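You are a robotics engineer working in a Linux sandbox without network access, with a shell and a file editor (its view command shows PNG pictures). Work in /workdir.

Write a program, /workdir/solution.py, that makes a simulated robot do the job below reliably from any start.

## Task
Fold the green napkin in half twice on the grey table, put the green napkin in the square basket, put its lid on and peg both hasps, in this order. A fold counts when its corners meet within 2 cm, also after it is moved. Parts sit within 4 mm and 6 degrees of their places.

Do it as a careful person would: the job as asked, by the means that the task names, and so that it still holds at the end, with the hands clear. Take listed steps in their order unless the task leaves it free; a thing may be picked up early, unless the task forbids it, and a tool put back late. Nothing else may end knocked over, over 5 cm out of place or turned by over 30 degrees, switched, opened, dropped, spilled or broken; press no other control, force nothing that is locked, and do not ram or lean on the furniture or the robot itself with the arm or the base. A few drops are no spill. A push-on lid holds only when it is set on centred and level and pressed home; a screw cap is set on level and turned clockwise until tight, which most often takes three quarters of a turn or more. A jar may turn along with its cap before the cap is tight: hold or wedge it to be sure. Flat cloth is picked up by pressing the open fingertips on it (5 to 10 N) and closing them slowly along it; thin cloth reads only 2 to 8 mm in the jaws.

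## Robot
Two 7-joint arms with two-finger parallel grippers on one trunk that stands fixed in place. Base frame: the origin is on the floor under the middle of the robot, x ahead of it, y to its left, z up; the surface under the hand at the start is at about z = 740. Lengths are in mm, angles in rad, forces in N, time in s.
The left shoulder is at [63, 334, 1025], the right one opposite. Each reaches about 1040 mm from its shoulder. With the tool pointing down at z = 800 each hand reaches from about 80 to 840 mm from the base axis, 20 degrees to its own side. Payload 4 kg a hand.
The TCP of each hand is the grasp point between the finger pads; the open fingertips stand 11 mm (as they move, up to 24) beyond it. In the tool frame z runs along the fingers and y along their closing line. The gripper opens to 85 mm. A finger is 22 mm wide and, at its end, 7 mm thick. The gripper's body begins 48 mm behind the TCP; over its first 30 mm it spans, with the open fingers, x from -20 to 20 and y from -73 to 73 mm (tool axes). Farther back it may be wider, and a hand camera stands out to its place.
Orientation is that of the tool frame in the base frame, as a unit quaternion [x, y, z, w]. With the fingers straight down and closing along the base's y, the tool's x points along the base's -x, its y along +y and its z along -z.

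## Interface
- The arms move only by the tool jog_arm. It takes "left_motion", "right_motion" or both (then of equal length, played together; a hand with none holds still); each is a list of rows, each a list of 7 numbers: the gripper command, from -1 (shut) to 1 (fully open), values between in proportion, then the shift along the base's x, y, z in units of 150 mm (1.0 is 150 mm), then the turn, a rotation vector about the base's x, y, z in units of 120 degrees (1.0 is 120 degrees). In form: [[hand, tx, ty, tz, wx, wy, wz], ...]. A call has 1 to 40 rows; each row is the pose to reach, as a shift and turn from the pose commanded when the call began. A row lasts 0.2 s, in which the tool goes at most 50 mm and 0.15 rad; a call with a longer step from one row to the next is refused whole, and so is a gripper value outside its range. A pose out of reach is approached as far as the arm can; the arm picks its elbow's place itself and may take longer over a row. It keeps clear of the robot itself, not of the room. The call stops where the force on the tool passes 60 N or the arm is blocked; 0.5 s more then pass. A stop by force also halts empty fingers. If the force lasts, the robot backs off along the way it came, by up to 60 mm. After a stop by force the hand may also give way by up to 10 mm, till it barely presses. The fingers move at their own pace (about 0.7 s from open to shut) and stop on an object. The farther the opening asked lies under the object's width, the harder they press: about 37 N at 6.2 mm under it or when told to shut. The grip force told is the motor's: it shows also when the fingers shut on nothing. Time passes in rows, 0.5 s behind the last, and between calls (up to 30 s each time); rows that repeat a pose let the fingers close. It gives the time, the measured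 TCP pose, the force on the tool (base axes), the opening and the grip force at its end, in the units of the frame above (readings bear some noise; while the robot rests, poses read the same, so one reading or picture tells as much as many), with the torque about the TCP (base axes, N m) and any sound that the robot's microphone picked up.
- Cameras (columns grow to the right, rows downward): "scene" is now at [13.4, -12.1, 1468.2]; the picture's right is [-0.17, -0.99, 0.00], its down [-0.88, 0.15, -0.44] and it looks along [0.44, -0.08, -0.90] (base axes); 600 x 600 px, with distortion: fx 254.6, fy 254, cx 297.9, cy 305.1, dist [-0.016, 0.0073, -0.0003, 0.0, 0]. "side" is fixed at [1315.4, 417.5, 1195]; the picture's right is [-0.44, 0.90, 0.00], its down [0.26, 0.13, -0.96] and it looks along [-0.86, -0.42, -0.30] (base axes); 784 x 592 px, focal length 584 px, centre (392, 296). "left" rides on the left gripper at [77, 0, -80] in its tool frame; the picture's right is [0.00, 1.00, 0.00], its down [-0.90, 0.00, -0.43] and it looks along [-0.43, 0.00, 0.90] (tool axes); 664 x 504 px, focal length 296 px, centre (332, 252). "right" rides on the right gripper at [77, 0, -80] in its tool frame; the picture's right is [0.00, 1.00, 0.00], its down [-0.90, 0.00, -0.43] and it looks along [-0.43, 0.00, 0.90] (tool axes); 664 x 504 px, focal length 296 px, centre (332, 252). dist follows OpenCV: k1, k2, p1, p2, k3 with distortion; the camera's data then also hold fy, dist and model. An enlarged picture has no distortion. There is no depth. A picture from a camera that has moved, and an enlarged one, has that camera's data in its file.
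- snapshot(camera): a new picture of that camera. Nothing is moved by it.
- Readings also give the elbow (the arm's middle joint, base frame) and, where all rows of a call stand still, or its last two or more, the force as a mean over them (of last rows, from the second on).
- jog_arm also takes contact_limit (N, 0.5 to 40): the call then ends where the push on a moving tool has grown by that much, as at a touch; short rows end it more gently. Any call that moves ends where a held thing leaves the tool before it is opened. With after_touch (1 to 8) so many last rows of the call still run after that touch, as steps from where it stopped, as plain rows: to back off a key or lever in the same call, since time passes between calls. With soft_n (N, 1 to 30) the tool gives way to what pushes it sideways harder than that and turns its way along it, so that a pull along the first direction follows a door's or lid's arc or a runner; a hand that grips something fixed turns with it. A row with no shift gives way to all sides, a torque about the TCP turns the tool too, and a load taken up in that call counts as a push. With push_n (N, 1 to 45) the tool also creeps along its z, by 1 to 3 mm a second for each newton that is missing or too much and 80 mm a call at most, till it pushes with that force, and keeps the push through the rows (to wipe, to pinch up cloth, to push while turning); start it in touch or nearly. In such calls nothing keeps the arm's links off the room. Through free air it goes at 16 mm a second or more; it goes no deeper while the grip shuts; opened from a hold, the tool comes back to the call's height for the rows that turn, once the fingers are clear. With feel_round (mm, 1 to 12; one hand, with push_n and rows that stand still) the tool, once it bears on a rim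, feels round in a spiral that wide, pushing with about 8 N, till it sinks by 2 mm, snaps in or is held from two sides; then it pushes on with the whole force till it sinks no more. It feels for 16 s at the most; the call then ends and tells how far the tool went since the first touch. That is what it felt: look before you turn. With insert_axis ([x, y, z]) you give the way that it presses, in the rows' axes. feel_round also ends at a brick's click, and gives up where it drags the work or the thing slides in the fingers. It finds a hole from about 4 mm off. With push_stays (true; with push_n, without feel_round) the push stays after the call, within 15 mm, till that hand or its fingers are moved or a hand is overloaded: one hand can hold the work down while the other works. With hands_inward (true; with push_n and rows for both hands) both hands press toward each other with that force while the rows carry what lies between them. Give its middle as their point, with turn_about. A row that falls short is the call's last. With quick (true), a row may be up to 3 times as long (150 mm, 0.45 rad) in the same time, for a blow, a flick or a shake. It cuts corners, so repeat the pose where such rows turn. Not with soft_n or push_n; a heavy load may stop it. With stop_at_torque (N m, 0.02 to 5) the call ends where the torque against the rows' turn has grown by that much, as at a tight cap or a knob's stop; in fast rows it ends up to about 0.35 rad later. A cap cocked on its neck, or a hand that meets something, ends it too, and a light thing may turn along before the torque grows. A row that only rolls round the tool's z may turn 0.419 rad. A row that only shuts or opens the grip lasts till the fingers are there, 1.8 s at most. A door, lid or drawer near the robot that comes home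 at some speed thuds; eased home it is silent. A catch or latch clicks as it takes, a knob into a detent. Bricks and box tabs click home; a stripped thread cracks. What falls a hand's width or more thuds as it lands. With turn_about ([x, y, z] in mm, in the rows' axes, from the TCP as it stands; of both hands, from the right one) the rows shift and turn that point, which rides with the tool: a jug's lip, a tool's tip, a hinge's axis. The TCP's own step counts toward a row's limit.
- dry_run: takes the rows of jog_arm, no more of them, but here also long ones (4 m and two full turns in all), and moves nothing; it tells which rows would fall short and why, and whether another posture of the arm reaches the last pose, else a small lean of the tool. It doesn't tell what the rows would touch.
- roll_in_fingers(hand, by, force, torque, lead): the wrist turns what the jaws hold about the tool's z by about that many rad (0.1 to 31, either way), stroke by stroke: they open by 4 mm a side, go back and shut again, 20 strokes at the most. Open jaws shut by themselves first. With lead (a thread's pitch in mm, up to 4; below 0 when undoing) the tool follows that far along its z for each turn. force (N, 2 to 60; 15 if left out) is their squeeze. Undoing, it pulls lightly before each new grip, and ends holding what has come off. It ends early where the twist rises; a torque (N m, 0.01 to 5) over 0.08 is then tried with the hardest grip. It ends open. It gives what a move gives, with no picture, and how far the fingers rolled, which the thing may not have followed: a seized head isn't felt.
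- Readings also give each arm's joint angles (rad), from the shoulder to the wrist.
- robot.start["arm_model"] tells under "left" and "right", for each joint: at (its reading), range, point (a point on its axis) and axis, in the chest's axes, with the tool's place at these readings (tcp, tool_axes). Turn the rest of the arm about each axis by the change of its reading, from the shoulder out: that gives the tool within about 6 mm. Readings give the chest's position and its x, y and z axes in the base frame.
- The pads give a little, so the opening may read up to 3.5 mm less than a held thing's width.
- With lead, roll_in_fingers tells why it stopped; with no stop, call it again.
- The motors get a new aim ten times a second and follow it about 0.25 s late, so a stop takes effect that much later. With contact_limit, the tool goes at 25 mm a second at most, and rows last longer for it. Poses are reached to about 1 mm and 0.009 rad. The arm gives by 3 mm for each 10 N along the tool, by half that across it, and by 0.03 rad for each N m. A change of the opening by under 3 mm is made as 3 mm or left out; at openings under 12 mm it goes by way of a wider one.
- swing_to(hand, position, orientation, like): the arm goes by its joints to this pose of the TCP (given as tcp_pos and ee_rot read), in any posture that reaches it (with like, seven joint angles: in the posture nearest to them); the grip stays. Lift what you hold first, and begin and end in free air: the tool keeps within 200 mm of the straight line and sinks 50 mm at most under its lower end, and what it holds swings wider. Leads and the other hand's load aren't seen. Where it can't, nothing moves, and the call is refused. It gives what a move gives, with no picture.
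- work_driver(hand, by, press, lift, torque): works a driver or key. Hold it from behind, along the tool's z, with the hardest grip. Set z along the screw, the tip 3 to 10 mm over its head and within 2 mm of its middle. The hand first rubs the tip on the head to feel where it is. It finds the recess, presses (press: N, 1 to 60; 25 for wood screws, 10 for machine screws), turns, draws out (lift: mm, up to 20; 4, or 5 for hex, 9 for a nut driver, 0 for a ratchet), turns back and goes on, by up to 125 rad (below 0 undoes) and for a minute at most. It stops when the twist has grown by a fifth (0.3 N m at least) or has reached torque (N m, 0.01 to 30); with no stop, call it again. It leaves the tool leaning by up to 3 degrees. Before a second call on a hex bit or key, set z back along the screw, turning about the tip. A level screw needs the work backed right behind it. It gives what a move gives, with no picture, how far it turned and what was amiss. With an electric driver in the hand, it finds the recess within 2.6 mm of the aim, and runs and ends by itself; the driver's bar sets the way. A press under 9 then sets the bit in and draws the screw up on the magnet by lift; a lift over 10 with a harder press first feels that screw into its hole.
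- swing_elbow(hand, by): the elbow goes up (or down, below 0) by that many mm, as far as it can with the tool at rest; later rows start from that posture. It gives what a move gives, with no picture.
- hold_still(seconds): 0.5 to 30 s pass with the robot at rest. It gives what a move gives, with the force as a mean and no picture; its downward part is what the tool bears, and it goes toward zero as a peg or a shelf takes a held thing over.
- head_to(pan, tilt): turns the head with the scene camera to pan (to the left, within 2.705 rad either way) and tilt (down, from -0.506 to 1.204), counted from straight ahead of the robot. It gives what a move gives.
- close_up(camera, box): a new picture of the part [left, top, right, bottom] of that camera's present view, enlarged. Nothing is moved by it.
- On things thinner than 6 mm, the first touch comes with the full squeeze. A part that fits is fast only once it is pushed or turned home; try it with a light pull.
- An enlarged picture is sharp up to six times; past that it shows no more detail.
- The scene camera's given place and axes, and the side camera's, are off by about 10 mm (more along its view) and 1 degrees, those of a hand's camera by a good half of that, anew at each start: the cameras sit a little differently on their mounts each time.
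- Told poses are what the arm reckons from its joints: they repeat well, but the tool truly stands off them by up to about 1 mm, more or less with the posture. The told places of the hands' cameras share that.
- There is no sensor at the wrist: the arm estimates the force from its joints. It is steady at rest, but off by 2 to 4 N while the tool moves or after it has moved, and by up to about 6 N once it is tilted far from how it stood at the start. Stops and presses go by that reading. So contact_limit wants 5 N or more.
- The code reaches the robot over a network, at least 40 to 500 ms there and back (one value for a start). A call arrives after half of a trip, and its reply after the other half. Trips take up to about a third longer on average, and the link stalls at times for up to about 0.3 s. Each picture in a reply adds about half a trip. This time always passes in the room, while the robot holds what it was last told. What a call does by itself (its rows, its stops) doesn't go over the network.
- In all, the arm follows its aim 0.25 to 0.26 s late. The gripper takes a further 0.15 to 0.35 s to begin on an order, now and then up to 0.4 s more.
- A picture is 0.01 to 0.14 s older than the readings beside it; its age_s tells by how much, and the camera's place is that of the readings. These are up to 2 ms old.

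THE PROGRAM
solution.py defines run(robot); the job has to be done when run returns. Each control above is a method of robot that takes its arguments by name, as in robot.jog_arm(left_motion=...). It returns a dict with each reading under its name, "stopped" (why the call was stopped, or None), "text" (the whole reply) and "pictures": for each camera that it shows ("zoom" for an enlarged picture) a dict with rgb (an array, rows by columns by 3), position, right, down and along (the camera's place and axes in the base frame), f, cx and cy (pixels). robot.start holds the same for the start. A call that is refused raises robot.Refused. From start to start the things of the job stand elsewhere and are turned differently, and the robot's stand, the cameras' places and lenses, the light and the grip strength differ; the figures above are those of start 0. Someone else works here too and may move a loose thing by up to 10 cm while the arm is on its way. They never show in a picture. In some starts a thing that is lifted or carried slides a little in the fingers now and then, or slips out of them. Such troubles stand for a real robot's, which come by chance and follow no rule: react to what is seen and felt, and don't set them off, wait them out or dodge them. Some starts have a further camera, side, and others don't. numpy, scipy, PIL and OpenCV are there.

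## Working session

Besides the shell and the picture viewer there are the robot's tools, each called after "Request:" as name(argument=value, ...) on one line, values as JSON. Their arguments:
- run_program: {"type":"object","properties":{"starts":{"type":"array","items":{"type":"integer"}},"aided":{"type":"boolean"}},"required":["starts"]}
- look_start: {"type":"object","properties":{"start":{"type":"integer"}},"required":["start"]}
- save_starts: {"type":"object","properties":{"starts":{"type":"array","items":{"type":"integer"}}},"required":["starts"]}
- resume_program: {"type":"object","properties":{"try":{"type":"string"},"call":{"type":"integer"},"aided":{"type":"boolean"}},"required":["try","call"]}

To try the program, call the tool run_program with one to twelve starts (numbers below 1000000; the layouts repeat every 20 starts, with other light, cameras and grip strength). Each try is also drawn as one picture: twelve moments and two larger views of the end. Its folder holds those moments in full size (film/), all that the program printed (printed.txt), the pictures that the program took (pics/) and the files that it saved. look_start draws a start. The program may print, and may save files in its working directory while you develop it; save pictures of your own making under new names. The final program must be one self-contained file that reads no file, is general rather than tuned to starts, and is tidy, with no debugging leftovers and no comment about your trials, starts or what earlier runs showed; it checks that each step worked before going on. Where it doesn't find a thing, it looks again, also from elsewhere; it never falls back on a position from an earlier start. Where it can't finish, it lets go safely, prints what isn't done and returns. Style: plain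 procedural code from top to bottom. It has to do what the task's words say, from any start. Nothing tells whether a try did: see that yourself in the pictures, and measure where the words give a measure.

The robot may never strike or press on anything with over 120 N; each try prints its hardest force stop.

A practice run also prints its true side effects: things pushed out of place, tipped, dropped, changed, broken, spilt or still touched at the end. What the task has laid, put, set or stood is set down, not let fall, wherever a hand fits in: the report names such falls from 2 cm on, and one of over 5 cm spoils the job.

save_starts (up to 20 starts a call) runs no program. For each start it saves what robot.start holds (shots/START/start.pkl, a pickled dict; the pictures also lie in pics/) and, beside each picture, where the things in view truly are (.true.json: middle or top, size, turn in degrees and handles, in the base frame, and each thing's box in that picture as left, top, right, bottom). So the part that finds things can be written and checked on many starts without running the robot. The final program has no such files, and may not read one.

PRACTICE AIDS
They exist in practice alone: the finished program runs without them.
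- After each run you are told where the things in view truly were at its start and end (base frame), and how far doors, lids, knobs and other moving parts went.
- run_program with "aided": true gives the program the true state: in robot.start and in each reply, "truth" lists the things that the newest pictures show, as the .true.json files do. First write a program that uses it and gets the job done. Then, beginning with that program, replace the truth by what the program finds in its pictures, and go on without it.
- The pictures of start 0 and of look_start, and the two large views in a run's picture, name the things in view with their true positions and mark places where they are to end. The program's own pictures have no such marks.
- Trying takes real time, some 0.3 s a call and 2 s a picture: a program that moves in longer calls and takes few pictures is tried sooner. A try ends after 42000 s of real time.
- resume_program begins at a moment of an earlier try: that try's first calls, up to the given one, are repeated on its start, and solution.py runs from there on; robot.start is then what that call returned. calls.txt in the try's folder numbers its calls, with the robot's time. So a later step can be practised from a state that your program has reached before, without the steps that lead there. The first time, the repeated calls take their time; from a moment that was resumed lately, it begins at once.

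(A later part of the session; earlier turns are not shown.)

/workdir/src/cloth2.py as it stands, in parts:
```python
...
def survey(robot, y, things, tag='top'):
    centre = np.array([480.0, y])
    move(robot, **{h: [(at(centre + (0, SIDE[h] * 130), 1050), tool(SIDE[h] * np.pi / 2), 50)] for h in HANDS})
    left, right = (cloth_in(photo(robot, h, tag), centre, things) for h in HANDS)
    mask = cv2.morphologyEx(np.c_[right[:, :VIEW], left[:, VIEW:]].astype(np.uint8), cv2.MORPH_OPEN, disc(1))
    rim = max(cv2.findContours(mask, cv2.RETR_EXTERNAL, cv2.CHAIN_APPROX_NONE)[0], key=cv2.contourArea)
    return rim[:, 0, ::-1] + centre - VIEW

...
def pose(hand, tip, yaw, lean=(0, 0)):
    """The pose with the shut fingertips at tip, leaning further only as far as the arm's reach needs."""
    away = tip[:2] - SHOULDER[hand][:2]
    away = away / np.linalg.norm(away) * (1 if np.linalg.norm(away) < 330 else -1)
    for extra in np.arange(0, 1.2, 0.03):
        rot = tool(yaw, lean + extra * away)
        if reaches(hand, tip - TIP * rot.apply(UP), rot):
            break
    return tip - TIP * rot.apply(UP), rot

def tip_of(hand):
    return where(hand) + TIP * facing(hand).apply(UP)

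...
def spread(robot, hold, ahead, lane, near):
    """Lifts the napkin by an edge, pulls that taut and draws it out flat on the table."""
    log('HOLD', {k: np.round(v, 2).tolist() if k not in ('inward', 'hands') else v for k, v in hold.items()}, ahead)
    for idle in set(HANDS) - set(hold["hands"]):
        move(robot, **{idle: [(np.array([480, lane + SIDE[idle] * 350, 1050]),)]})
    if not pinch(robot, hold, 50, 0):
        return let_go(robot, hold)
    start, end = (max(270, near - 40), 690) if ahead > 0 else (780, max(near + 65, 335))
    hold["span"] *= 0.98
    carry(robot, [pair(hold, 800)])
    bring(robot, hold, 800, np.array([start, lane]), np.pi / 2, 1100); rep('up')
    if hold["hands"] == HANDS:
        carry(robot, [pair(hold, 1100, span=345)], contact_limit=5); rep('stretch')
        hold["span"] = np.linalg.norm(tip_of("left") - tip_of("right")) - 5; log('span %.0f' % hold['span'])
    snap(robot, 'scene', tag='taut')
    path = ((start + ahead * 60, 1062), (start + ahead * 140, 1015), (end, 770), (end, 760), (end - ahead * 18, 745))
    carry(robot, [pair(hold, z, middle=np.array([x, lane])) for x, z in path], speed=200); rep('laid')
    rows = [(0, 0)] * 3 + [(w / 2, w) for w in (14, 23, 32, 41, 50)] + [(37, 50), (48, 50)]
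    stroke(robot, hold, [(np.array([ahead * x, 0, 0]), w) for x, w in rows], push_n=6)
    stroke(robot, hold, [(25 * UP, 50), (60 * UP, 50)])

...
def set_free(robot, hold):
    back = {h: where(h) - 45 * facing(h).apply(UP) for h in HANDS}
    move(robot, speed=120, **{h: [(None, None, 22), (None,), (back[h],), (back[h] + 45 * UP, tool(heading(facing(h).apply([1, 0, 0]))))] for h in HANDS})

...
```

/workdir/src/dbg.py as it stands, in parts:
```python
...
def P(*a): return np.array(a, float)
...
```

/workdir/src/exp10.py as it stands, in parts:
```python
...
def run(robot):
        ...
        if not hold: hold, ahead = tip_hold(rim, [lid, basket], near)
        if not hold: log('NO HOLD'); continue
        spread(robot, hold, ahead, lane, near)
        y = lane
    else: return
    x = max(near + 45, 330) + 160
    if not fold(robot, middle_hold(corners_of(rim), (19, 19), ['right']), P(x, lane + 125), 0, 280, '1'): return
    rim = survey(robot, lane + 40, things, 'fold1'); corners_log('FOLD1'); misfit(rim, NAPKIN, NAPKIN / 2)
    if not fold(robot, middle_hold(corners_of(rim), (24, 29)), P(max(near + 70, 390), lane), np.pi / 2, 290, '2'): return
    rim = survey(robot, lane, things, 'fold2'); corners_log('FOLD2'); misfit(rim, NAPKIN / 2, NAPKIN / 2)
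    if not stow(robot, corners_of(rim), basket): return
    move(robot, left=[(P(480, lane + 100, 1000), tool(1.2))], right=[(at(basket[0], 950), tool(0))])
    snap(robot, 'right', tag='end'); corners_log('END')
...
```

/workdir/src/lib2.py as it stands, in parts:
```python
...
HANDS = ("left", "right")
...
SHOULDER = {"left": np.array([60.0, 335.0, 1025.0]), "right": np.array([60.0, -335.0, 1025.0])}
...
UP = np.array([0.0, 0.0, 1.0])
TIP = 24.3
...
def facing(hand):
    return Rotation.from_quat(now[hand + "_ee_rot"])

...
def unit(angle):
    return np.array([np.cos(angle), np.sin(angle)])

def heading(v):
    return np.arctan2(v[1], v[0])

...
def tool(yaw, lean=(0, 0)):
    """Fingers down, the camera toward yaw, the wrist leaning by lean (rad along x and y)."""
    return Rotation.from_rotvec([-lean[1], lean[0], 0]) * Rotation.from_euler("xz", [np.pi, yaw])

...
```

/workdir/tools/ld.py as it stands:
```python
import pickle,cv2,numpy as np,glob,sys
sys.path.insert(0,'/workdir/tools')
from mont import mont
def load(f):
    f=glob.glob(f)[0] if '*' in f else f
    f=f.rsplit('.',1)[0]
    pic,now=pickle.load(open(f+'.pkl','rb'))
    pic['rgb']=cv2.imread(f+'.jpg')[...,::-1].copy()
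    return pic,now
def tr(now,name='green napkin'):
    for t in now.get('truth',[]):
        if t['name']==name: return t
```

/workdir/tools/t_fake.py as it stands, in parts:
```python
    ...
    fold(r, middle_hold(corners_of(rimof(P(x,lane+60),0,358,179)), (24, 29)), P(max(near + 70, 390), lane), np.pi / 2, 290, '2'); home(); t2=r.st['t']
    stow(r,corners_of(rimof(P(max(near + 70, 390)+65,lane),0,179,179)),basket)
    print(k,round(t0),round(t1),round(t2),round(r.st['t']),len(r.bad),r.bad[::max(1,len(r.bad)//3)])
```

```bash
cd /workdir && python3 - <<'E'
s=open('src/cloth2.py').read()
s=s.replace('''    away = tip[:2] - SHOULDER[hand][:2]
    away = away / np.linalg.norm(away) * (1 if np.linalg.norm(away) < 330 else -1)
''','''    wrist = tip - (TIP + 309.5) * tool(yaw, lean).apply(UP) - SHOULDER[hand]
    away = unit(heading(wrist)) * (1 if np.linalg.norm(wrist) < 500 else -1)
''')
s=s.replace('''(back[h] + 45 * UP, tool(heading(facing(h).apply([1, 0, 0]))))] for h in HANDS})''','''pose(h, tip_of(h) - 45 * facing(h).apply(UP) + 50 * UP, heading(facing(h).apply([1, 0, 0])))] for h in HANDS})''')
s=s.replace("(max(270, near - 40), 690) if ahead > 0 else (780, max(near + 65, 335))","(max(270, near - 40), 670) if ahead > 0 else (780, max(near + 65, 335))")
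open('src/cloth2.py','w').write(s)
s=open('src/exp10.py').read()
s=s.replace("P(max(near + 70, 390), lane), np.pi / 2, 290, '2'): return\n    rim = survey(robot, lane, things, 'fold2')","P(440, np.clip(0, lane - 65, lane + 65)), np.pi / 2, 290, '2'): return\n    rim = survey(robot, np.clip(0, lane - 65, lane + 65), things, 'fold2')")
open('src/exp10.py','w').write(s)
s=open('tools/t_fake.py').read()
s=s.replace("P(max(near + 70, 390), lane), np.pi","P(440, np.clip(0, lane - 65, lane + 65)), np.pi").replace("P(max(near + 70, 390)+65,lane)","P(505,np.clip(0, lane - 65, lane + 65))")
open('tools/t_fake.py','w').write(s)
E
cat src/lib2.py src/dbg.py src/cloth2.py src/exp10.py > solution.py; python3 tools/t_fake.py
```

```text
0 127 154 174 195 0 []
1 139 166 186 207 0 []
3 134 161 181 202 1 [('right', 155.4, [326.0, 222.0, 816.0], 733, np.float64(-1.12))]
4 133 160 180 201 0 []
6 133 160 180 201 3 [('right', 126.9, [700.0, 30.0, 769.0], 734, np.float64(-2.09)), ('right', 129.6, [700.0, 30.0, 794.0], 736, np.float64(-2.09)), ('right', 129.6, [700.0, 30.0, 829.0], 741, np.float64(-2.09))]
8 128 155 175 195 0 []
9 133 160 181 201 0 []
10 127 154 174 195 0 []
12 132 159 180 201 0 []
13 133 160 180 201 1 [('right', 154.6, [331.0, 215.0, 815.0], 736, np.float64(-1.11))]
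16 134 160 181 202 0 []
19 127 155 175 197 0 []
5 132 160 180 201 0 []
```

Request:
run_program(starts=[0,1,3,4,6,8,9,10,12,13,16,19], aided=true)

```text
start 0: the program ran to its end; ended at 203 s after 99 calls; force stops 0; side effects: none; picture: runs/022_start0/film.png
truly, at the start (base frame, mm): green napkin middle [549.0, -29.0, 759.0], its own corners [[519.0, -17.0, 741.0], [460.0, -105.0, 741.0], [591.0, -159.0, 741.0], [664.0, 84.0, 741.0]], 33% lying open; grey table top [635.0, -140.0, 740.0], turned -90.0 degrees; square basket top [550.0, -334.0, 745.0], turned -77.0 degrees; plaited basket middle [550.0, -334.0, 770.0], turned -77.0 degrees; plaited lid middle [472.0, 316.0, 759.0], turned -21.0 degrees; basket peg middle [317.0, -258.0, 760.0], turned -106.0 degrees; basket peg middle [328.0, -425.0, 760.0], turned -88.0 degrees; folded blue t-shirt middle [481.0, -605.0, 771.0], turned -89.0 degrees; folded blue t-shirt middle [480.0, -613.0, 750.0], turned -91.0 degrees
truly, at the end (base frame, mm): green napkin middle [485.0, 20.0, 741.0], its own corners [[659.0, -155.0, 745.0], [634.0, 179.0, 741.0], [312.0, 188.0, 745.0], [325.0, -140.0, 741.0]], 96% lying open; grey table top [635.0, -140.0, 740.0], turned -90.0 degrees; square basket top [550.0, -334.0, 745.0], turned -77.0 degrees; plaited basket middle [550.0, -334.0, 770.0], turned -77.0 degrees; plaited lid middle [473.0, 355.0, 759.0], turned -91.0 degrees; basket peg middle [317.0, -258.0, 760.0], turned -106.0 degrees; basket peg middle [328.0, -425.0, 760.0], turned -88.0 degrees

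start 1: the program ran to its end; ended at 192 s after 84 calls; force stops 0; side effects: none; picture: runs/022_start1/film.png
truly, at the start (base frame, mm): green napkin middle [577.0, 64.0, 759.0], its own corners [[541.0, 78.0, 741.0], [473.0, -6.0, 773.0], [640.0, -43.0, 741.0], [623.0, 178.0, 741.0]], 30% lying open; grey table top [635.0, -90.0, 740.0], turned -90.0 degrees; square basket top [571.0, -274.0, 745.0], turned -82.0 degrees; plaited basket middle [571.0, -274.0, 770.0], turned -82.0 degrees; plaited lid middle [495.0, 358.0, 759.0], turned 107.0 degrees; basket peg middle [336.0, -244.0, 760.0], turned -100.0 degrees; basket peg middle [335.0, -392.0, 760.0], turned -70.0 degrees; folded blue t-shirt middle [481.0, -555.0, 771.0], turned -89.0 degrees; folded blue t-shirt middle [480.0, -563.0, 750.0], turned -91.0 degrees
truly, at the end (base frame, mm): green napkin middle [477.0, 68.0, 742.0], its own corners [[654.0, 233.0, 743.0], [310.0, 248.0, 741.0], [325.0, -103.0, 741.0], [615.0, -93.0, 741.0]], 93% lying open; grey table top [635.0, -90.0, 740.0], turned -90.0 degrees; square basket top [571.0, -274.0, 745.0], turned -82.0 degrees; plaited basket middle [571.0, -274.0, 770.0], turned -82.0 degrees; plaited lid middle [494.0, 407.0, 759.0], turned 90.0 degrees; basket peg middle [336.0, -244.0, 760.0], turned -100.0 degrees; basket peg middle [335.0, -392.0, 760.0], turned -70.0 degrees

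start 3: the program ran to its end; ended at 195 s after 96 calls; force stops 0; side effects: none; picture: runs/022_start3/film.png
truly, at the start (base frame, mm): green napkin middle [521.0, 63.0, 760.0], its own corners [[479.0, 77.0, 741.0], [425.0, 8.0, 741.0], [584.0, -25.0, 741.0], [581.0, 173.0, 741.0]], 32% lying open; grey table top [585.0, -90.0, 740.0], turned -90.0 degrees; square basket top [500.0, -276.0, 745.0], turned -84.0 degrees; plaited basket middle [500.0, -276.0, 770.0], turned -84.0 degrees; plaited lid middle [429.0, 355.0, 759.0], turned -77.0 degrees; basket peg middle [278.0, -239.0, 760.0], turned -99.0 degrees; basket peg middle [301.0, -356.0, 760.0], turned -96.0 degrees; folded blue t-shirt middle [431.0, -555.0, 771.0], turned -89.0 degrees; folded blue t-shirt middle [430.0, -563.0, 750.0], turned -91.0 degrees; small yellow t-shirt middle [793.0, -581.0, 772.0], its own corners (two of the hem, then the upper outer ends) [[714.0, -585.0, 741.0], [786.0, -577.0, 741.0], [842.0, -679.0, 741.0], [738.0, -504.0, 741.0]], the middle of its top edge [877.0, -603.0, 745.0], 20% lying open
truly, at the end (base frame, mm): green napkin middle [545.0, 68.0, 741.0], its own corners [[377.0, 239.0, 741.0], [369.0, -109.0, 741.0], [716.0, -104.0, 741.0], [724.0, 233.0, 741.0]], 93% lying open; grey table top [585.0, -90.0, 740.0], turned -90.0 degrees; square basket top [500.0, -276.0, 745.0], turned -84.0 degrees; plaited basket middle [500.0, -276.0, 770.0], turned -84.0 degrees; plaited lid middle [422.0, 402.0, 759.0], turned -90.0 degrees; basket peg middle [278.0, -239.0, 760.0], turned -99.0 degrees; basket peg middle [301.0, -356.0, 760.0], turned -96.0 degrees

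start 4: the program ran to its end; ended at 209 s after 98 calls; force stops 0; side effects: none; picture: runs/022_start4/film.png
truly, at the start (base frame, mm): green napkin middle [530.0, -9.0, 758.0], its own corners [[501.0, 0.0, 741.0], [434.0, -81.0, 741.0], [612.0, -126.0, 741.0], [640.0, 124.0, 741.0]], 37% lying open; grey table top [635.0, -90.0, 740.0], turned -90.0 degrees; square basket top [572.0, -274.0, 745.0], turned -7.0 degrees; plaited basket middle [572.0, -274.0, 770.0], turned -7.0 degrees; plaited lid middle [464.0, 422.0, 759.0], turned -149.0 degrees; basket peg middle [333.0, -222.0, 760.0], turned -105.0 degrees; basket peg middle [326.0, -348.0, 760.0], turned -72.0 degrees; folded blue t-shirt middle [481.0, -555.0, 771.0], turned -89.0 degrees; folded blue t-shirt middle [480.0, -563.0, 750.0], turned -91.0 degrees
truly, at the end (base frame, mm): green napkin middle [478.0, 94.0, 741.0], its own corners [[653.0, 271.0, 743.0], [298.0, 270.0, 741.0], [308.0, -81.0, 741.0], [650.0, -81.0, 741.0]], 100% lying open; grey table top [635.0, -90.0, 740.0], turned -90.0 degrees; square basket top [572.0, -274.0, 745.0], turned -7.0 degrees; plaited basket middle [572.0, -274.0, 770.0], turned -7.0 degrees; plaited lid middle [464.0, 427.0, 759.0], turned -90.0 degrees; basket peg middle [333.0, -222.0, 760.0], turned -105.0 degrees; basket peg middle [326.0, -348.0, 760.0], turned -72.0 degrees

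start 6: the program ran to its end; ended at 199 s after 98 calls; force stops 0; side effects: none; picture: runs/022_start6/film.png
truly, at the start (base frame, mm): green napkin middle [450.0, -59.0, 759.0], its own corners [[432.0, -29.0, 741.0], [350.0, -119.0, 741.0], [485.0, -195.0, 741.0], [565.0, 42.0, 741.0]], 35% lying open; grey table top [585.0, -140.0, 740.0], turned -90.0 degrees; square basket top [506.0, -314.0, 745.0], turned -84.0 degrees; plaited basket middle [506.0, -314.0, 770.0], turned -84.0 degrees; plaited lid middle [436.0, 302.0, 759.0], turned 58.0 degrees; basket peg middle [306.0, -303.0, 760.0], turned -115.0 degrees; basket peg middle [287.0, -444.0, 760.0], turned -89.0 degrees; folded blue t-shirt middle [431.0, -605.0, 771.0], turned -89.0 degrees; folded blue t-shirt middle [430.0, -613.0, 750.0], turned -91.0 degrees
truly, at the end (base frame, mm): green napkin middle [455.0, 35.0, 741.0], its own corners [[622.0, 223.0, 743.0], [273.0, 204.0, 741.0], [291.0, -149.0, 741.0], [615.0, -114.0, 741.0]], 98% lying open; grey table top [585.0, -140.0, 740.0], turned -90.0 degrees; square basket top [506.0, -314.0, 745.0], turned -84.0 degrees; plaited basket middle [506.0, -314.0, 770.0], turned -84.0 degrees; plaited lid middle [436.0, 363.0, 759.0], turned 90.0 degrees; basket peg middle [306.0, -303.0, 760.0], turned -115.0 degrees; basket peg middle [287.0, -444.0, 760.0], turned -89.0 degrees

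start 8: the program ran to its end; ended at 215 s after 98 calls; force stops 0; side effects: none; picture: runs/022_start8/film.png
truly, at the start (base frame, mm): green napkin middle [423.0, 21.0, 760.0], its own corners [[402.0, 35.0, 741.0], [327.0, -40.0, 741.0], [480.0, -101.0, 741.0], [542.0, 140.0, 741.0]], 34% lying open; grey table top [585.0, -140.0, 740.0], turned -90.0 degrees; square basket top [498.0, -323.0, 745.0], turned -98.0 degrees; plaited basket middle [498.0, -323.0, 770.0], turned -98.0 degrees; plaited lid middle [414.0, 309.0, 759.0], turned 168.0 degrees; basket peg middle [292.0, -280.0, 760.0], turned -106.0 degrees; basket peg middle [281.0, -406.0, 760.0], turned -83.0 degrees; folded blue t-shirt middle [431.0, -605.0, 771.0], turned -89.0 degrees; folded blue t-shirt middle [430.0, -613.0, 750.0], turned -91.0 degrees
truly, at the end (base frame, mm): green napkin middle [456.0, 22.0, 741.0], its own corners [[637.0, 197.0, 742.0], [289.0, 201.0, 741.0], [275.0, -149.0, 741.0], [628.0, -156.0, 745.0]], 99% lying open; grey table top [585.0, -140.0, 740.0], turned -90.0 degrees; square basket top [498.0, -323.0, 745.0], turned -98.0 degrees; plaited basket middle [498.0, -323.0, 770.0], turned -98.0 degrees; plaited lid middle [422.0, 358.0, 759.0], turned 91.0 degrees; basket peg middle [292.0, -280.0, 760.0], turned -106.0 degrees; basket peg middle [281.0, -406.0, 760.0], turned -83.0 degrees

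start 9: the program ran to its end; ended at 215 s after 98 calls; force stops 0; side effects: none; picture: runs/022_start9/film.png
truly, at the start (base frame, mm): green napkin middle [568.0, 9.0, 759.0], its own corners [[525.0, 31.0, 741.0], [459.0, -59.0, 749.0], [600.0, -146.0, 741.0], [663.0, 107.0, 741.0]], 34% lying open; grey table top [635.0, -90.0, 740.0], turned -90.0 degrees; square basket top [577.0, -287.0, 745.0], turned -87.0 degrees; plaited basket middle [577.0, -287.0, 770.0], turned -87.0 degrees; plaited lid middle [487.0, 410.0, 759.0], turned -106.0 degrees; basket peg middle [343.0, -225.0, 760.0], turned -59.0 degrees; basket peg middle [358.0, -392.0, 760.0], turned -69.0 degrees; folded blue t-shirt middle [481.0, -555.0, 771.0], turned -89.0 degrees; folded blue t-shirt middle [480.0, -563.0, 750.0], turned -91.0 degrees
truly, at the end (base frame, mm): green napkin middle [481.0, 53.0, 742.0], its own corners [[656.0, 230.0, 743.0], [311.0, 226.0, 741.0], [307.0, -118.0, 741.0], [630.0, -89.0, 741.0]], 94% lying open; grey table top [635.0, -90.0, 740.0], turned -90.0 degrees; square basket top [577.0, -287.0, 745.0], turned -87.0 degrees; plaited basket middle [577.0, -287.0, 770.0], turned -87.0 degrees; plaited lid middle [487.0, 386.0, 759.0], turned -90.0 degrees; basket peg middle [343.0, -225.0, 760.0], turned -59.0 degrees; basket peg middle [358.0, -392.0, 760.0], turned -69.0 degrees

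start 10: the program ran to its end; ended at 206 s after 103 calls; force stops 0; side effects: none; picture: runs/022_start10/film.png
truly, at the start (base frame, mm): green napkin middle [570.0, 10.0, 757.0], its own corners [[535.0, 23.0, 741.0], [485.0, -81.0, 741.0], [668.0, -80.0, 741.0], [624.0, 110.0, 741.0]], 32% lying open; grey table top [635.0, -140.0, 740.0], turned -90.0 degrees; square basket top [564.0, -326.0, 745.0], turned -78.0 degrees; plaited basket middle [564.0, -326.0, 770.0], turned -78.0 degrees; plaited lid middle [449.0, 349.0, 759.0], turned 176.0 degrees; basket peg middle [340.0, -286.0, 760.0], turned -101.0 degrees; basket peg middle [325.0, -434.0, 760.0], turned -101.0 degrees; folded blue t-shirt middle [481.0, -605.0, 771.0], turned -89.0 degrees; folded blue t-shirt middle [480.0, -613.0, 750.0], turned -91.0 degrees
truly, at the end (base frame, mm): green napkin middle [471.0, 19.0, 742.0], its own corners [[315.0, 202.0, 743.0], [320.0, -142.0, 741.0], [628.0, -169.0, 741.0], [640.0, 179.0, 751.0]], 91% lying open; grey table top [635.0, -140.0, 740.0], turned -90.0 degrees; square basket top [564.0, -326.0, 745.0], turned -78.0 degrees; plaited basket middle [564.0, -326.0, 770.0], turned -78.0 degrees; plaited lid middle [446.0, 362.0, 759.0], turned 93.0 degrees; basket peg middle [340.0, -286.0, 760.0], turned -101.0 degrees; basket peg middle [325.0, -434.0, 760.0], turned -101.0 degrees

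start 12: the program ran to its end; ended at 216 s after 96 calls; force stops 0; side effects: none; picture: runs/022_start12/film.png
truly, at the start (base frame, mm): green napkin middle [551.0, 123.0, 760.0], its own corners [[523.0, 160.0, 741.0], [444.0, 95.0, 741.0], [570.0, -26.0, 741.0], [627.0, 196.0, 741.0]], 31% lying open; grey table top [685.0, -40.0, 740.0], turned -90.0 degrees; square basket top [615.0, -208.0, 745.0], turned -103.0 degrees; plaited basket middle [615.0, -208.0, 770.0], turned -103.0 degrees; plaited lid middle [530.0, 414.0, 759.0], turned 172.0 degrees; basket peg middle [407.0, -184.0, 760.0], turned -91.0 degrees; basket peg middle [406.0, -340.0, 760.0], turned -95.0 degrees; folded blue t-shirt middle [531.0, -505.0, 771.0], turned -89.0 degrees; folded blue t-shirt middle [530.0, -513.0, 750.0], turned -91.0 degrees
truly, at the end (base frame, mm): green napkin middle [573.0, 139.0, 743.0], its own corners [[436.0, -57.0, 745.0], [693.0, -9.0, 741.0], [711.0, 331.0, 741.0], [434.0, 289.0, 745.0]], 81% lying open; grey table top [685.0, -40.0, 740.0], turned -90.0 degrees; square basket top [615.0, -208.0, 745.0], turned -103.0 degrees; plaited basket middle [615.0, -208.0, 770.0], turned -103.0 degrees; plaited lid middle [531.0, 481.0, 759.0], turned 90.0 degrees; basket peg middle [407.0, -184.0, 760.0], turned -91.0 degrees; basket peg middle [406.0, -340.0, 760.0], turned -95.0 degrees

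start 13: the program ran to its end; ended at 223 s after 98 calls; force stops 0; side effects: none; picture: runs/022_start13/film.png
truly, at the start (base frame, mm): green napkin middle [541.0, 16.0, 758.0], its own corners [[506.0, 38.0, 741.0], [433.0, -15.0, 741.0], [618.0, -83.0, 741.0], [617.0, 119.0, 741.0]], 34% lying open; grey table top [635.0, -90.0, 740.0], turned -90.0 degrees; square basket top [584.0, -287.0, 745.0], turned -97.0 degrees; plaited basket middle [584.0, -287.0, 770.0], turned -97.0 degrees; plaited lid middle [496.0, 360.0, 759.0], turned -18.0 degrees; basket peg middle [350.0, -252.0, 760.0], turned -83.0 degrees; basket peg middle [339.0, -385.0, 760.0], turned -94.0 degrees; folded blue t-shirt middle [481.0, -555.0, 771.0], turned -89.0 degrees; folded blue t-shirt middle [480.0, -563.0, 750.0], turned -91.0 degrees
truly, at the end (base frame, mm): green napkin middle [479.0, 60.0, 742.0], its own corners [[651.0, 234.0, 744.0], [304.0, 235.0, 741.0], [310.0, -113.0, 741.0], [646.0, -114.0, 741.0]], 95% lying open; grey table top [635.0, -90.0, 740.0], turned -90.0 degrees; square basket top [584.0, -287.0, 745.0], turned -97.0 degrees; plaited basket middle [584.0, -287.0, 770.0], turned -97.0 degrees; plaited lid middle [496.0, 392.0, 759.0], turned -91.0 degrees; basket peg middle [350.0, -252.0, 760.0], turned -83.0 degrees; basket peg middle [339.0, -385.0, 760.0], turned -94.0 degrees

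start 16: the program ran to its end; ended at 213 s after 99 calls; force stops 0; side effects: none; picture: runs/022_start16/film.png
truly, at the start (base frame, mm): green napkin middle [529.0, 102.0, 762.0], its own corners [[494.0, 115.0, 741.0], [430.0, 27.0, 762.0], [590.0, -33.0, 741.0], [565.0, 187.0, 741.0]], 31% lying open; grey table top [585.0, 10.0, 740.0], turned -90.0 degrees; square basket top [528.0, -202.0, 745.0], turned -92.0 degrees; plaited basket middle [528.0, -202.0, 770.0], turned -92.0 degrees; plaited lid middle [434.0, 456.0, 759.0], turned 57.0 degrees; basket peg middle [319.0, -142.0, 760.0], turned -115.0 degrees; basket peg middle [279.0, -260.0, 760.0], turned -89.0 degrees; folded blue t-shirt middle [431.0, -455.0, 771.0], turned -89.0 degrees; folded blue t-shirt middle [430.0, -463.0, 750.0], turned -91.0 degrees; small yellow t-shirt middle [793.0, -481.0, 772.0], its own corners (two of the hem, then the upper outer ends) [[714.0, -486.0, 741.0], [786.0, -477.0, 741.0], [842.0, -579.0, 741.0], [738.0, -404.0, 741.0]], the middle of its top edge [877.0, -503.0, 745.0], 20% lying open
truly, at the end (base frame, mm): green napkin middle [465.0, 130.0, 741.0], its own corners [[292.0, 303.0, 742.0], [289.0, -47.0, 741.0], [630.0, -45.0, 745.0], [618.0, 286.0, 741.0]], 96% lying open; grey table top [585.0, 10.0, 740.0], turned -90.0 degrees; square basket top [528.0, -202.0, 745.0], turned -92.0 degrees; plaited basket middle [528.0, -202.0, 770.0], turned -92.0 degrees; plaited lid middle [434.0, 468.0, 759.0], turned 90.0 degrees; basket peg middle [319.0, -142.0, 760.0], turned -115.0 degrees; basket peg middle [279.0, -260.0, 760.0], turned -89.0 degrees

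start 19: the program ran to its end; ended at 249 s after 118 calls; force stops 0; side effects: none; picture: runs/022_start19/film.png
truly, at the start (base frame, mm): green napkin middle [567.0, -49.0, 757.0], its own corners [[529.0, -41.0, 741.0], [466.0, -95.0, 741.0], [631.0, -156.0, 741.0], [656.0, 64.0, 741.0]], 35% lying open; grey table top [635.0, -240.0, 740.0], turned -90.0 degrees; square basket top [564.0, -446.0, 745.0], turned -98.0 degrees; plaited basket middle [564.0, -446.0, 770.0], turned -98.0 degrees; plaited lid middle [487.0, 236.0, 759.0], turned -71.0 degrees; basket peg middle [319.0, -372.0, 760.0], turned -88.0 degrees; basket peg middle [364.0, -504.0, 760.0], turned -86.0 degrees; folded blue t-shirt middle [481.0, -705.0, 771.0], turned -89.0 degrees; folded blue t-shirt middle [480.0, -713.0, 750.0], turned -91.0 degrees
truly, at the end (base frame, mm): green napkin middle [544.0, -367.0, 773.0], its own corners [[623.0, -297.0, 741.0], [571.0, -311.0, 799.0], [465.0, -482.0, 746.0], [658.0, -414.0, 766.0]], 20% lying open; grey table top [635.0, -240.0, 740.0], turned -90.0 degrees; square basket top [551.0, -437.0, 745.0], turned -96.0 degrees; plaited basket middle [551.0, -437.0, 770.0], turned -96.0 degrees; plaited lid middle [488.0, 234.0, 759.0], turned -90.0 degrees; basket peg middle [319.0, -372.0, 760.0], turned -88.0 degrees; basket peg middle [364.0, -504.0, 760.0], turned -86.0 degrees; folded blue t-shirt middle [481.0, -705.0, 771.0], turned -89.0 degrees; folded blue t-shirt middle [480.0, -713.0, 750.0], turned -91.0 degrees; small yellow t-shirt middle [843.0, -731.0, 772.0], its own corners (two of the hem, then the upper outer ends) [[764.0, -736.0, 741.0], [836.0, -727.0, 741.0], [892.0, -829.0, 741.0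], [788.0, -654.0, 741.0]], the middle of its top edge [927.0, -753.0, 745.0], 20% lying open
```

```bash
cd /workdir; cat tools/sv.py; for k in 0 1 3 4 6 8 9 10 12 13 16 19; do echo == $k; grep -E "^MISFIT|^span|stopped|SHORT|NO HOLD|PINCH" runs/022_start$k/log.txt | sed -E 's/ \[\[.*//; s/PINCH t=([0-9.]+) wall=([0-9]+).* w([0-9.]+) g([0-9]+).* w([0-9.]+) g([0-9]+).*/P t\1 wall\2 \3 \5/' | cut -c1-100 | tr '\n' ';' ; echo; done
```

```text
"""stitched survey views: sv.py out run tagregex cols width starts..."""
import sys,glob,re,os
sys.path.insert(0,'/workdir/tools')
from ld import *
exec(open('/workdir/src/lib1.py').read())
def errors(d):
    E={}
    for h,v in re.findall(r'CAL (\w+) \[([^\]]*)\]',open(d+'/log.txt').read()): E[h]=np.array(v.replace(',',' ').split(),float)
    return E
def stitched(fl,fr,E,half=250,x=470):
    (pl,nl),(pr,nr)=load(fl),load(fr)
    c=np.array([x,(nl['left_tcp_pos'][1]+nl['right_tcp_pos'][1])/2])
    a,b=top_view(corrected(pl,E['left']),c,half),top_view(corrected(pr,E['right']),c,half)
    v=np.concatenate([b[:,:half],a[:,half:]],1)[::-1,::-1,::-1].copy()
    t=tr(nl) or tr(nr)
    if t:
        for i,p in enumerate(t['own_corners']):
            q=(int(half-(p[1]-c[1])),int(half-(p[0]-c[0])))
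            cv2.circle(v,q,4,(0,0,255),-1); cv2.putText(v,str(i),(q[0]+5,q[1]),0,.7,(255,0,255),2)
    return v
if __name__=='__main__':
    out,run,tag,cols,w=sys.argv[1:6]; cols=int(cols); ims=[];labs=[]
    for s in sys.argv[6:]:
        d=f'/workdir/runs/{run}_start{s}'; E=errors(d)
        fs=sorted(glob.glob(d+'/p*.jpg'),key=lambda f:int(re.search(r'/p(\d+)_',f)[1]))
        row=[(f,fs[i+1]) for i,f in enumerate(fs[:-1]) if re.search(r'_left_(%s)\.jpg'%tag,f)]
        for f,g in row: ims.append(stitched(f,g,E)); labs.append(s+' '+os.path.basename(f)[:-4].replace('_left',''))
        if os.environ.get('ROWS'):
            while len(ims)%cols: ims.append(ims[0]*0); labs.append('')
    cv2.imwrite(out,mont(ims,cols,int(w),labs))
== 0
MISFIT [-101. -191.  -99. -153.] stray 54.5 ears [19. 43. 56. 18.] area 0.285;P t48.8 wall195 2.1 2.1;stopped stopped in row 1 (right hand): the force on the tool changed by as much as was asked; the co;span 246;MISFIT [-60. -38.  -7. -68.] stray 31.9 ears [-0. 12. 42. 21.] area 0.701;P t85.3 wall546 4.8 2.1;stopped stopped in row 1 (left hand): the force on the tool changed by as much as was asked; the com;span 297;MISFIT [-93. -45. -52.   7.] stray 20.3 ears [ 8. 18.  5. 53.] area 0.721;P t119.9 wall861 2.3 2.1;stopped stopped in row 1 (right hand): the force on the tool changed by as much as was asked; the co;span 288;MISFIT [-23.  -6. -15.  -8.] stray 5.8 ears [14.  4.  6. 24.] area 0.917;P t151.8 wall1150 2.1 2.1;stopped stopped in row 1 (right hand): the force on the tool changed by as much as was asked; the co;span 298;MISFIT [-21. -10. -21.  -4.] stray 2.2 ears [12. 18.  5. 10.] area 0.917;P t182.6 wall1391 2.1 2.1;stopped stopped in row 1 (right hand): the force on the tool changed by as much as was asked; the co;span 311;MISFIT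 [-19.  -7.  -7.  -1.] stray 2.0 ears [16.  4. 13. 10.] area 0.948;
== 1
MISFIT [-130. -172. -169. -141.] stray 56.9 ears [42.  7. -0. 79.] area 0.252;P t61.6 wall281 3.3 2.1;stopped stopped in row 2 (left hand): the force on the tool changed by as much as was asked; the com;span 251;MISFIT [-107.    7.   90. -329.] stray 113.7 ears [-4. 30.  1. 14.] area 0.637;P t96.7 wall610 2.1 2.1;stopped stopped in row 1 (right hand): the force on the tool changed by as much as was asked; the co;span 300;MISFIT [-31. -11. -49. -18.] stray 13.4 ears [ 4. 25. -1.  5.] area 0.842;P t131.8 wall879 2.1 2.1;stopped stopped in row 1 (left hand): the force on the tool changed by as much as was asked; the com;span 318;MISFIT [-22.  -8. -15.  -6.] stray 3.7 ears [15.  5. -2. 11.] area 0.927;P t167.7 wall1173 2.1 2.4;stopped stopped in row 1 (right hand): the force on the tool changed by as much as was asked; the co;span 318;MISFIT [-12. -12. -43.  -9.] stray 2.4 ears [ 8. 17.  2.  1.] area 0.890;
== 3
MISFIT [-129. -153. -136. -125.] stray 85.9 ears [ 29.  21.  17. 109.] area 0.281;P t58.4 wall230 0.0 3.0;MISFIT [-135. -170. -127. -136.] stray 80.0 ears [  8.  21. 100.   7.] area 0.264;P t79.2 wall423 1.9 5.9;span 339;MISFIT [-173.  -67. -159.   55.] stray 72.1 ears [54. 83. 16. 14.] area 0.379;P t112.8 wall754 1.5 1.9;stopped stopped in row 2 (left hand): the force on the tool changed by as much as was asked; the com;span 302;MISFIT [ -32.   34. -167.  -21.] stray 59.0 ears [25. -1.  8.  5.] area 0.750;P t142.5 wall1043 1.9 1.9;stopped stopped in row 1 (left hand): the force on the tool changed by as much as was asked; the com;span 332;MISFIT [-79.  -9.  -9.   3.] stray 7.9 ears [7. 9. 8. 7.] area 0.844;P t178.6 wall1359 1.9 2.2;stopped stopped in row 1 (right hand): the force on the tool changed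 by as much as was asked; the co;span 326;MISFIT [-33.  -3. -23.  -4.] stray 11.9 ears [7. 5. 1. 8.] area 0.916;
== 4
MISFIT [-142. -110. -131. -131.] stray 70.7 ears [30. 20.  6. 94.] area 0.320;P t55.5 wall271 2.0 2.3;stopped stopped in row 1 (right hand): the force on the tool changed by as much as was asked; the co;span 215;MISFIT [ -1. -50. -45. -70.] stray 41.4 ears [15. 10. 53.  6.] area 0.714;P t83.8 wall505 2.0 2.0;stopped stopped in row 1 (right hand): the force on the tool changed by as much as was asked; the co;span 320;MISFIT [ -5.  -6. -14.  -2.] stray 2.1 ears [ 0.  2.  1. 11.] area 0.962;P t118.9 wall803 2.0 2.3;stopped stopped in row 1 (left hand): the force on the tool changed by as much as was asked; the com;span 334;MISFIT [-18.  -3. -11.  -3.] stray 3.6 ears [-1.  3.  1.  8.] area 0.950;P t148.4 wall1074 2.0 2.0;stopped stopped in row 1 (left hand): the force on the tool changed by as much as was asked; the com;span 330;MISFIT [-21.  -2. -13.  -3.] stray 2.1 ears [6. 5. 5. 1.] area 0.946;P t186.8 wall1386 2.0 2.0;stopped stopped in row 1 (right hand): the force on the tool changed by as much as was asked; the co;span 328;MISFIT [ -5.   0. -16.  -4.] stray 1.6 ears [3. 7. 3. 0.] area 0.967;
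== 6
MISFIT [-105. -156.  -68. -147.] stray 81.1 ears [ 10.  56. 101.  21.] area 0.321;P t52.4 wall230 2.0 2.3;stopped stopped in row 1 (right hand): the force on the tool changed by as much as was asked; the co;span 206;MISFIT [ -42.  -52.  -10. -178.] stray 35.3 ears [ 1. 39.  0.  9.] area 0.571;P t82.3 wall489 1.6 2.0;stopped stopped in row 1 (left hand): the force on the tool changed by as much as was asked; the com;span 304;MISFIT [-122.  -35.  -16.   10.] stray 15.6 ears [ 8.  2. 11. 11.] area 0.737;P t112.4 wall719 1.6 2.0;stopped stopped in row 1 (right hand): the force on the tool changed by as much as was asked; the co;span 283;MISFIT [  25.   -3.  -22. -186.] stray 63.5 ears [14.  3.  3. -0.] area 0.786;P t140.2 wall964 2.0 2.0;stopped stopped in row 1 (left hand): the force on the tool changed by as much as was asked; the com;span 316;MISFIT [-21. -11. -19.  -5.] stray 1.6 ears [16.  3.  5.  2.] area 0.921;P t176.5 wall1227 2.0 2.0;stopped stopped in row 1 (left hand): the force on the tool changed by as much as was asked; the com;span 322;MISFIT [ -9.  -5. -17.  -3.] stray 2.5 ears [ 3. 16.  6. -1.] area 0.950;
== 8
MISFIT [-149. -151. -146.  -96.] stray 58.6 ears [44. -1. 12. 70.] area 0.313;P t59.2 wall273 2.0 2.0;stopped stopped in row 1 (right hand): the force on the tool changed by as much as was asked; the co;span 245;MISFIT [ -28.    2.  -10. -147.] stray 22.0 ears [ 4. 30.  9.  7.] area 0.692;P t90.0 wall525 2.0 2.0;stopped stopped in row 1 (right hand): the force on the tool changed by as much as was asked; the co;span 303;MISFIT [-23.  -6. -20.  -2.] stray 4.7 ears [2. 1. 1. 6.] area 0.932;P t121.1 wall757 2.0 2.0;stopped stopped in row 1 (left hand): the force on the tool changed by as much as was asked; the com;span 335;MISFIT [-20.  -2. -22.  -3.]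 stray 2.7 ears [3. 3. 2. 6.] area 0.934;P t153.2 wall1030 2.0 2.0;stopped stopped in row 1 (left hand): the force on the tool changed by as much as was asked; the com;span 324;MISFIT [-19.  -5. -15.  -3.] stray 2.4 ears [2. 4. 2. 2.] area 0.943;P t190.6 wall1312 2.0 2.0;stopped stopped in row 1 (right hand): the force on the tool changed by as much as was asked; the co;span 323;MISFIT [-14.  -1.  -9.  -3.] stray 1.7 ears [ 2.  4.  4. -0.] area 0.961;
== 9
MISFIT [-111. -123. -146. -106.] stray 92.3 ears [ 34.  14.  21. 117.] area 0.306;P t55.6 wall218 2.2 2.2;stopped stopped in row 2 (right hand): the force on the tool changed by as much as was asked; the co;span 258;MISFIT [ -26.   -3.  136. -313.] stray 115.3 ears [ 8. 14. 56. 11.] area 0.651;P t89.0 wall507 2.5 2.2;stopped stopped in row 1 (right hand): the force on the tool changed by as much as was asked; the co;span 323;MISFIT [-23. -13. -23. -38.] stray 12.9 ears [ 4.  1.  2. 15.] area 0.861;P t121.7 wall759 4.3 2.2;stopped stopped in row 1 (right hand): the force on the tool changed by as much as was asked; the co;span 320;MISFIT [-28.  -3. -26. -14.] stray 5.0 ears [ 4.  6.  2. 22.] area 0.900;P t157.2 wall1072 2.2 2.2;stopped stopped in row 1 (left hand): the force on the tool changed by as much as was asked; the com;span 317;MISFIT [ -8. -10. -14.  -0.] stray 2.6 ears [19.  4.  4.  3.] area 0.949;P t191.8 wall1340 2.2 2.2;stopped stopped in row 1 (right hand): the force on the tool changed by as much as was asked; the co;span 326;MISFIT [-26.  -9. -26.  -2.] stray 4.5 ears [-0. 22.  7.  1.] area 0.911;
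== 10
SHORT left [12.4  0. ] [449. 362. 782.] [-0.255, 0.604, -0.239, 2.025, 0.271, 0.541, 0.272];SHORT left [1.183e+01 1.000e-02] [449. 362. 900.] [-0.33, 0.415, -0.323, 1.93, 0.171, 0.819, 0.367];SHORT left [1.248e+01 1.000e-02] [444. 362. 782.] [-0.161, 0.583, -0.106, 2.044, 0.124, 0.513, -0.23;SHORT left [1.206e+01 1.000e-02] [445. 362. 900.] [-0.195, 0.391, -0.143, 1.946, 0.072, 0.808, -0.18;MISFIT [-153. -126. -145. -173.] stray 48.9 ears [47. 11.  6. 68.] area 0.274;P t65.8 wall302 2.0 2.0;stopped stopped in row 1 (right hand): the force on the tool changed by as much as was asked; the co;span 214;MISFIT [  61.  -39.  -65. -331.] stray 108.9 ears [35. -0.  6.  5.] area 0.616;P t95.4 wall573 2.0 2.0;stopped stopped in row 1 (left hand): the force on the tool changed by as much as was asked; the com;span 271;MISFIT [ -18.   -2. -151.   -3.] stray 54.4 ears [ 7.  5. -2. 21.] area 0.791;P t127.2 wall826 2.0 2.0;stopped stopped in row 1 (right hand): the force on the tool changed by as much as was asked; the co;span 329;MISFIT [-79.  -3. -17. -18.] stray 6.7 ears [4. 5. 7. 3.] area 0.843;P t156.5 wall1093 2.0 2.0;stopped stopped in row 1 (right hand): the force on the tool changed by as much as was asked; the co;span 324;MISFIT [-47.  -7. -10.  -3.] stray 5.4 ears [ 4.  9.  3. 31.] area 0.896;P t184.1 wall1302 1.7 2.0;stopped stopped in row 1 (left hand): the force on the tool changed by as much as was asked; the com;span 325;MISFIT [-19.  -6. -53.  -7.] stray 6.7 ears [13.  3.  2.  5.] area 0.878;
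== 12
MISFIT [-113. -144. -148. -123.] stray 106.7 ears [ 29.  20.   3. 124.] area 0.249;P t65.3 wall274 1.9 1.9;stopped stopped in row 1 (right hand): the force on the tool changed by as much as was asked; the co;span 212;MISFIT [ -43.  -77.  -17. -155.] stray 29.4 ears [ 5. 40.  0. 34.] area 0.562;P t97.8 wall566 1.9 2.2;stopped stopped in row 1 (left hand): the force on the tool changed by as much as was asked; the com;span 287;MISFIT [ -92.    0. -104.  -34.] stray 8.1 ears [ 9.  6. 23.  7.] area 0.679;P t133.4 wall865 1.9 1.9;span 337;MISFIT [-77.  -1. -69. -12.] stray 10.9 ears [10.  4. 17.  6.] area 0.776;P t164.0 wall1152 2.2 1.9;span 334;MISFIT [ -68.   -4. -118.   -4.] stray 4.7 ears [10.  1. 15.  1.] area 0.727;P t196.3 wall1439 1.9 1.9;span 336;MISFIT [-69.  -8. -80.  -2.] stray 4.1 ears [3. 8. 4. 2.] area 0.784;
== 13
MISFIT [-140. -163. -125. -133.] stray 74.6 ears [24. 10. 19. 81.] area 0.293;stopped stopped in row 10 (left hand): the held thing left the tool; the commanded pose is now the m;P t59.3 wall231 2.1 1.6;stopped stopped in row 2 (right hand): the force on the tool changed by as much as was asked; the co;span 267;MISFIT [-60.  -3. -21. -40.] stray 22.7 ears [33. 13. 13.  3.] area 0.787;P t96.6 wall562 3.9 2.1;stopped stopped in row 1 (left hand): the force on the tool changed by as much as was asked; the com;span 303;MISFIT [-46.  -4. -27. -22.] stray 19.5 ears [ 9. 20.  3.  4.] area 0.838;P t129.0 wall807 2.1 2.1;stopped stopped in row 1 (left hand): the force on the tool changed by as much as was asked; the com;span 304;MISFIT [-16.  -2.  -5. -12.] stray 2.7 ears [4. 9. 1. 0.] area 0.950;P t160.7 wall1095 2.1 2.1;stopped stopped in row 1 (left hand): the force on the tool changed by as much as was asked; the com;span 324;MISFIT [-18.  -9. -24.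  -5.] stray 2.2 ears [ 6.  2. -2.  5.] area 0.924;P t200.3 wall1394 2.1 2.1;stopped stopped in row 1 (left hand): the force on the tool changed by as much as was asked; the com;span 324;MISFIT [-19.  -7. -23.  -6.] stray 3.6 ears [3. 8. 3. 1.] area 0.923;
== 16
MISFIT [-156. -176. -132. -149.] stray 40.9 ears [31. 16. 15. 61.] area 0.259;P t57.5 wall300 2.4 2.4;stopped stopped in row 2 (left hand): the force on the tool changed by as much as was asked; the com;span 235;MISFIT [-74. -57. -53. -90.] stray 21.3 ears [10. 12.  7.  6.] area 0.632;P t93.6 wall646 2.0 2.4;stopped stopped in row 2 (left hand): the force on the tool changed by as much as was asked; the com;span 268;MISFIT [-15. -16. -58. -22.] stray 12.8 ears [ 6. 13. 23.  1.] area 0.834;P t125.5 wall903 2.0 2.0;stopped stopped in row 1 (left hand): the force on the tool changed by as much as was asked; the com;span 317;MISFIT [-16. -12.  -6.  -3.] stray 2.6 ears [15.  6.  1.  3.] area 0.945;P t157.8 wall1212 2.0 2.0;stopped stopped in row 1 (left hand): the force on the tool changed by as much as was asked; the com;span 323;MISFIT [-26.  -9. -14.  -6.] stray 3.1 ears [ 3. 14. 14. -2.] area 0.921;P t193.1 wall1475 2.0 2.0;stopped stopped in row 1 (right hand): the force on the tool changed by as much as was asked; the co;span 310;MISFIT [-21. -14.  -8.  -2.] stray 3.1 ears [14.  9.  2.  6.] area 0.934;
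== 19
MISFIT [-134. -119. -160. -130.] stray 66.9 ears [49.  8. -2. 86.] area 0.296;P t59.5 wall259 2.0 2.0;stopped stopped in row 1 (right hand): the force on the tool changed by as much as was asked; the co;span 226;MISFIT [ -33.  -12.  -13. -161.] stray 26.8 ears [18. 16.  1.  5.] area 0.672;P t91.4 wall553 4.0 2.0;stopped stopped in row 1 (left hand): the force on the tool changed by as much as was asked; the com;span 297;MISFIT [-10.  -5. -20. -18.] stray 10.1 ears [ 5.  1. -0. 29.] area 0.916;P t127.2 wall836 2.0 2.0;stopped stopped in row 1 (right hand): the force on the tool changed by as much as was asked; the co;span 331;MISFIT [-11.  -2.  -9.  -6.] stray 2.1 ears [ 4. -0.  1. 17.] area 0.958;P t163.8 wall1132 2.8 2.4;MISFIT [-57.   7. -60.  13.] stray 38.6 ears [22. 39.  1. 38.] area 0.721;stopped stopped in row 9 (left hand): the held thing left the tool; the commanded pose is now the me;P t196.1 wall1409 2.8 2.4;MISFIT [ 12.  -7.  65. -52.] stray 25.0 ears [33. 39. 33.  7.] area 0.883;SHORT left [9.56 0.05] [453. -73. 762.] [0.365, 1.018, -0.724, 1.477, 0.74, 0.874, -2.922];SHORT right [10.67  0.04] [ 458. -148.  762.] [0.403, 0.707, 0.061, 1.929, -0.216, 0.494, -1.691];P t229.2 wall1693 4.4 2.0;SHORT left [1.4812e+02 8.0000e-02] [573. -66. 979.] [0.319, 0.944, -0.735, 1.278, 0.588, 1.047, -2.7;SHORT right [1.4896e+02 5.0000e-02] [ 577. -141.  979.] [0.382, 0.637, 0.101, 1.672, -0.19, 0.826, -;SHORT left [327.01   0.71] [ 599. -401.  972.] [0.271, 1.143, -1.23, 1.07, 1.018, 1.395, -2.869];SHORT right [3.1592e+02 1.8000e-01] [ 598. -489.  979.] [0.356, 0.583, 0.152, 1.503, -0.147, 1.054, ;SHORT left [5.76 0.06] [ 649. -407.  910.] [0.754, 1.374, -1.087, 0.45, 1.388, 0.735, -2.744];SHORT right [9.16 0.03] [ 650. -496.  919.] [-0.157, 0.824, 0.246, 1.007, -0.185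, 1.335, -1.342];SHORT left [1.013e+01 1.000e-02] [ 500. -393.  779.] [0.859, 1.428, -1.1, 0.532, 1.339, 1.038, -2.84;SHORT left [9.55 0.  ] [ 492. -377.  879.] [0.812, 1.306, -1.147, 0.564, 1.215, 1.155, -2.721];
```

```bash
cd /workdir && ROWS=1 python3 tools/sv.py v/a.png 022 "top" 6 300 0 1 3 4 6 8 && ROWS=1 python3 tools/sv.py v/b.png 022 "top|fold1|fold2" 6 300 9 10 12 13 16 19
```

```text
(no output)
```

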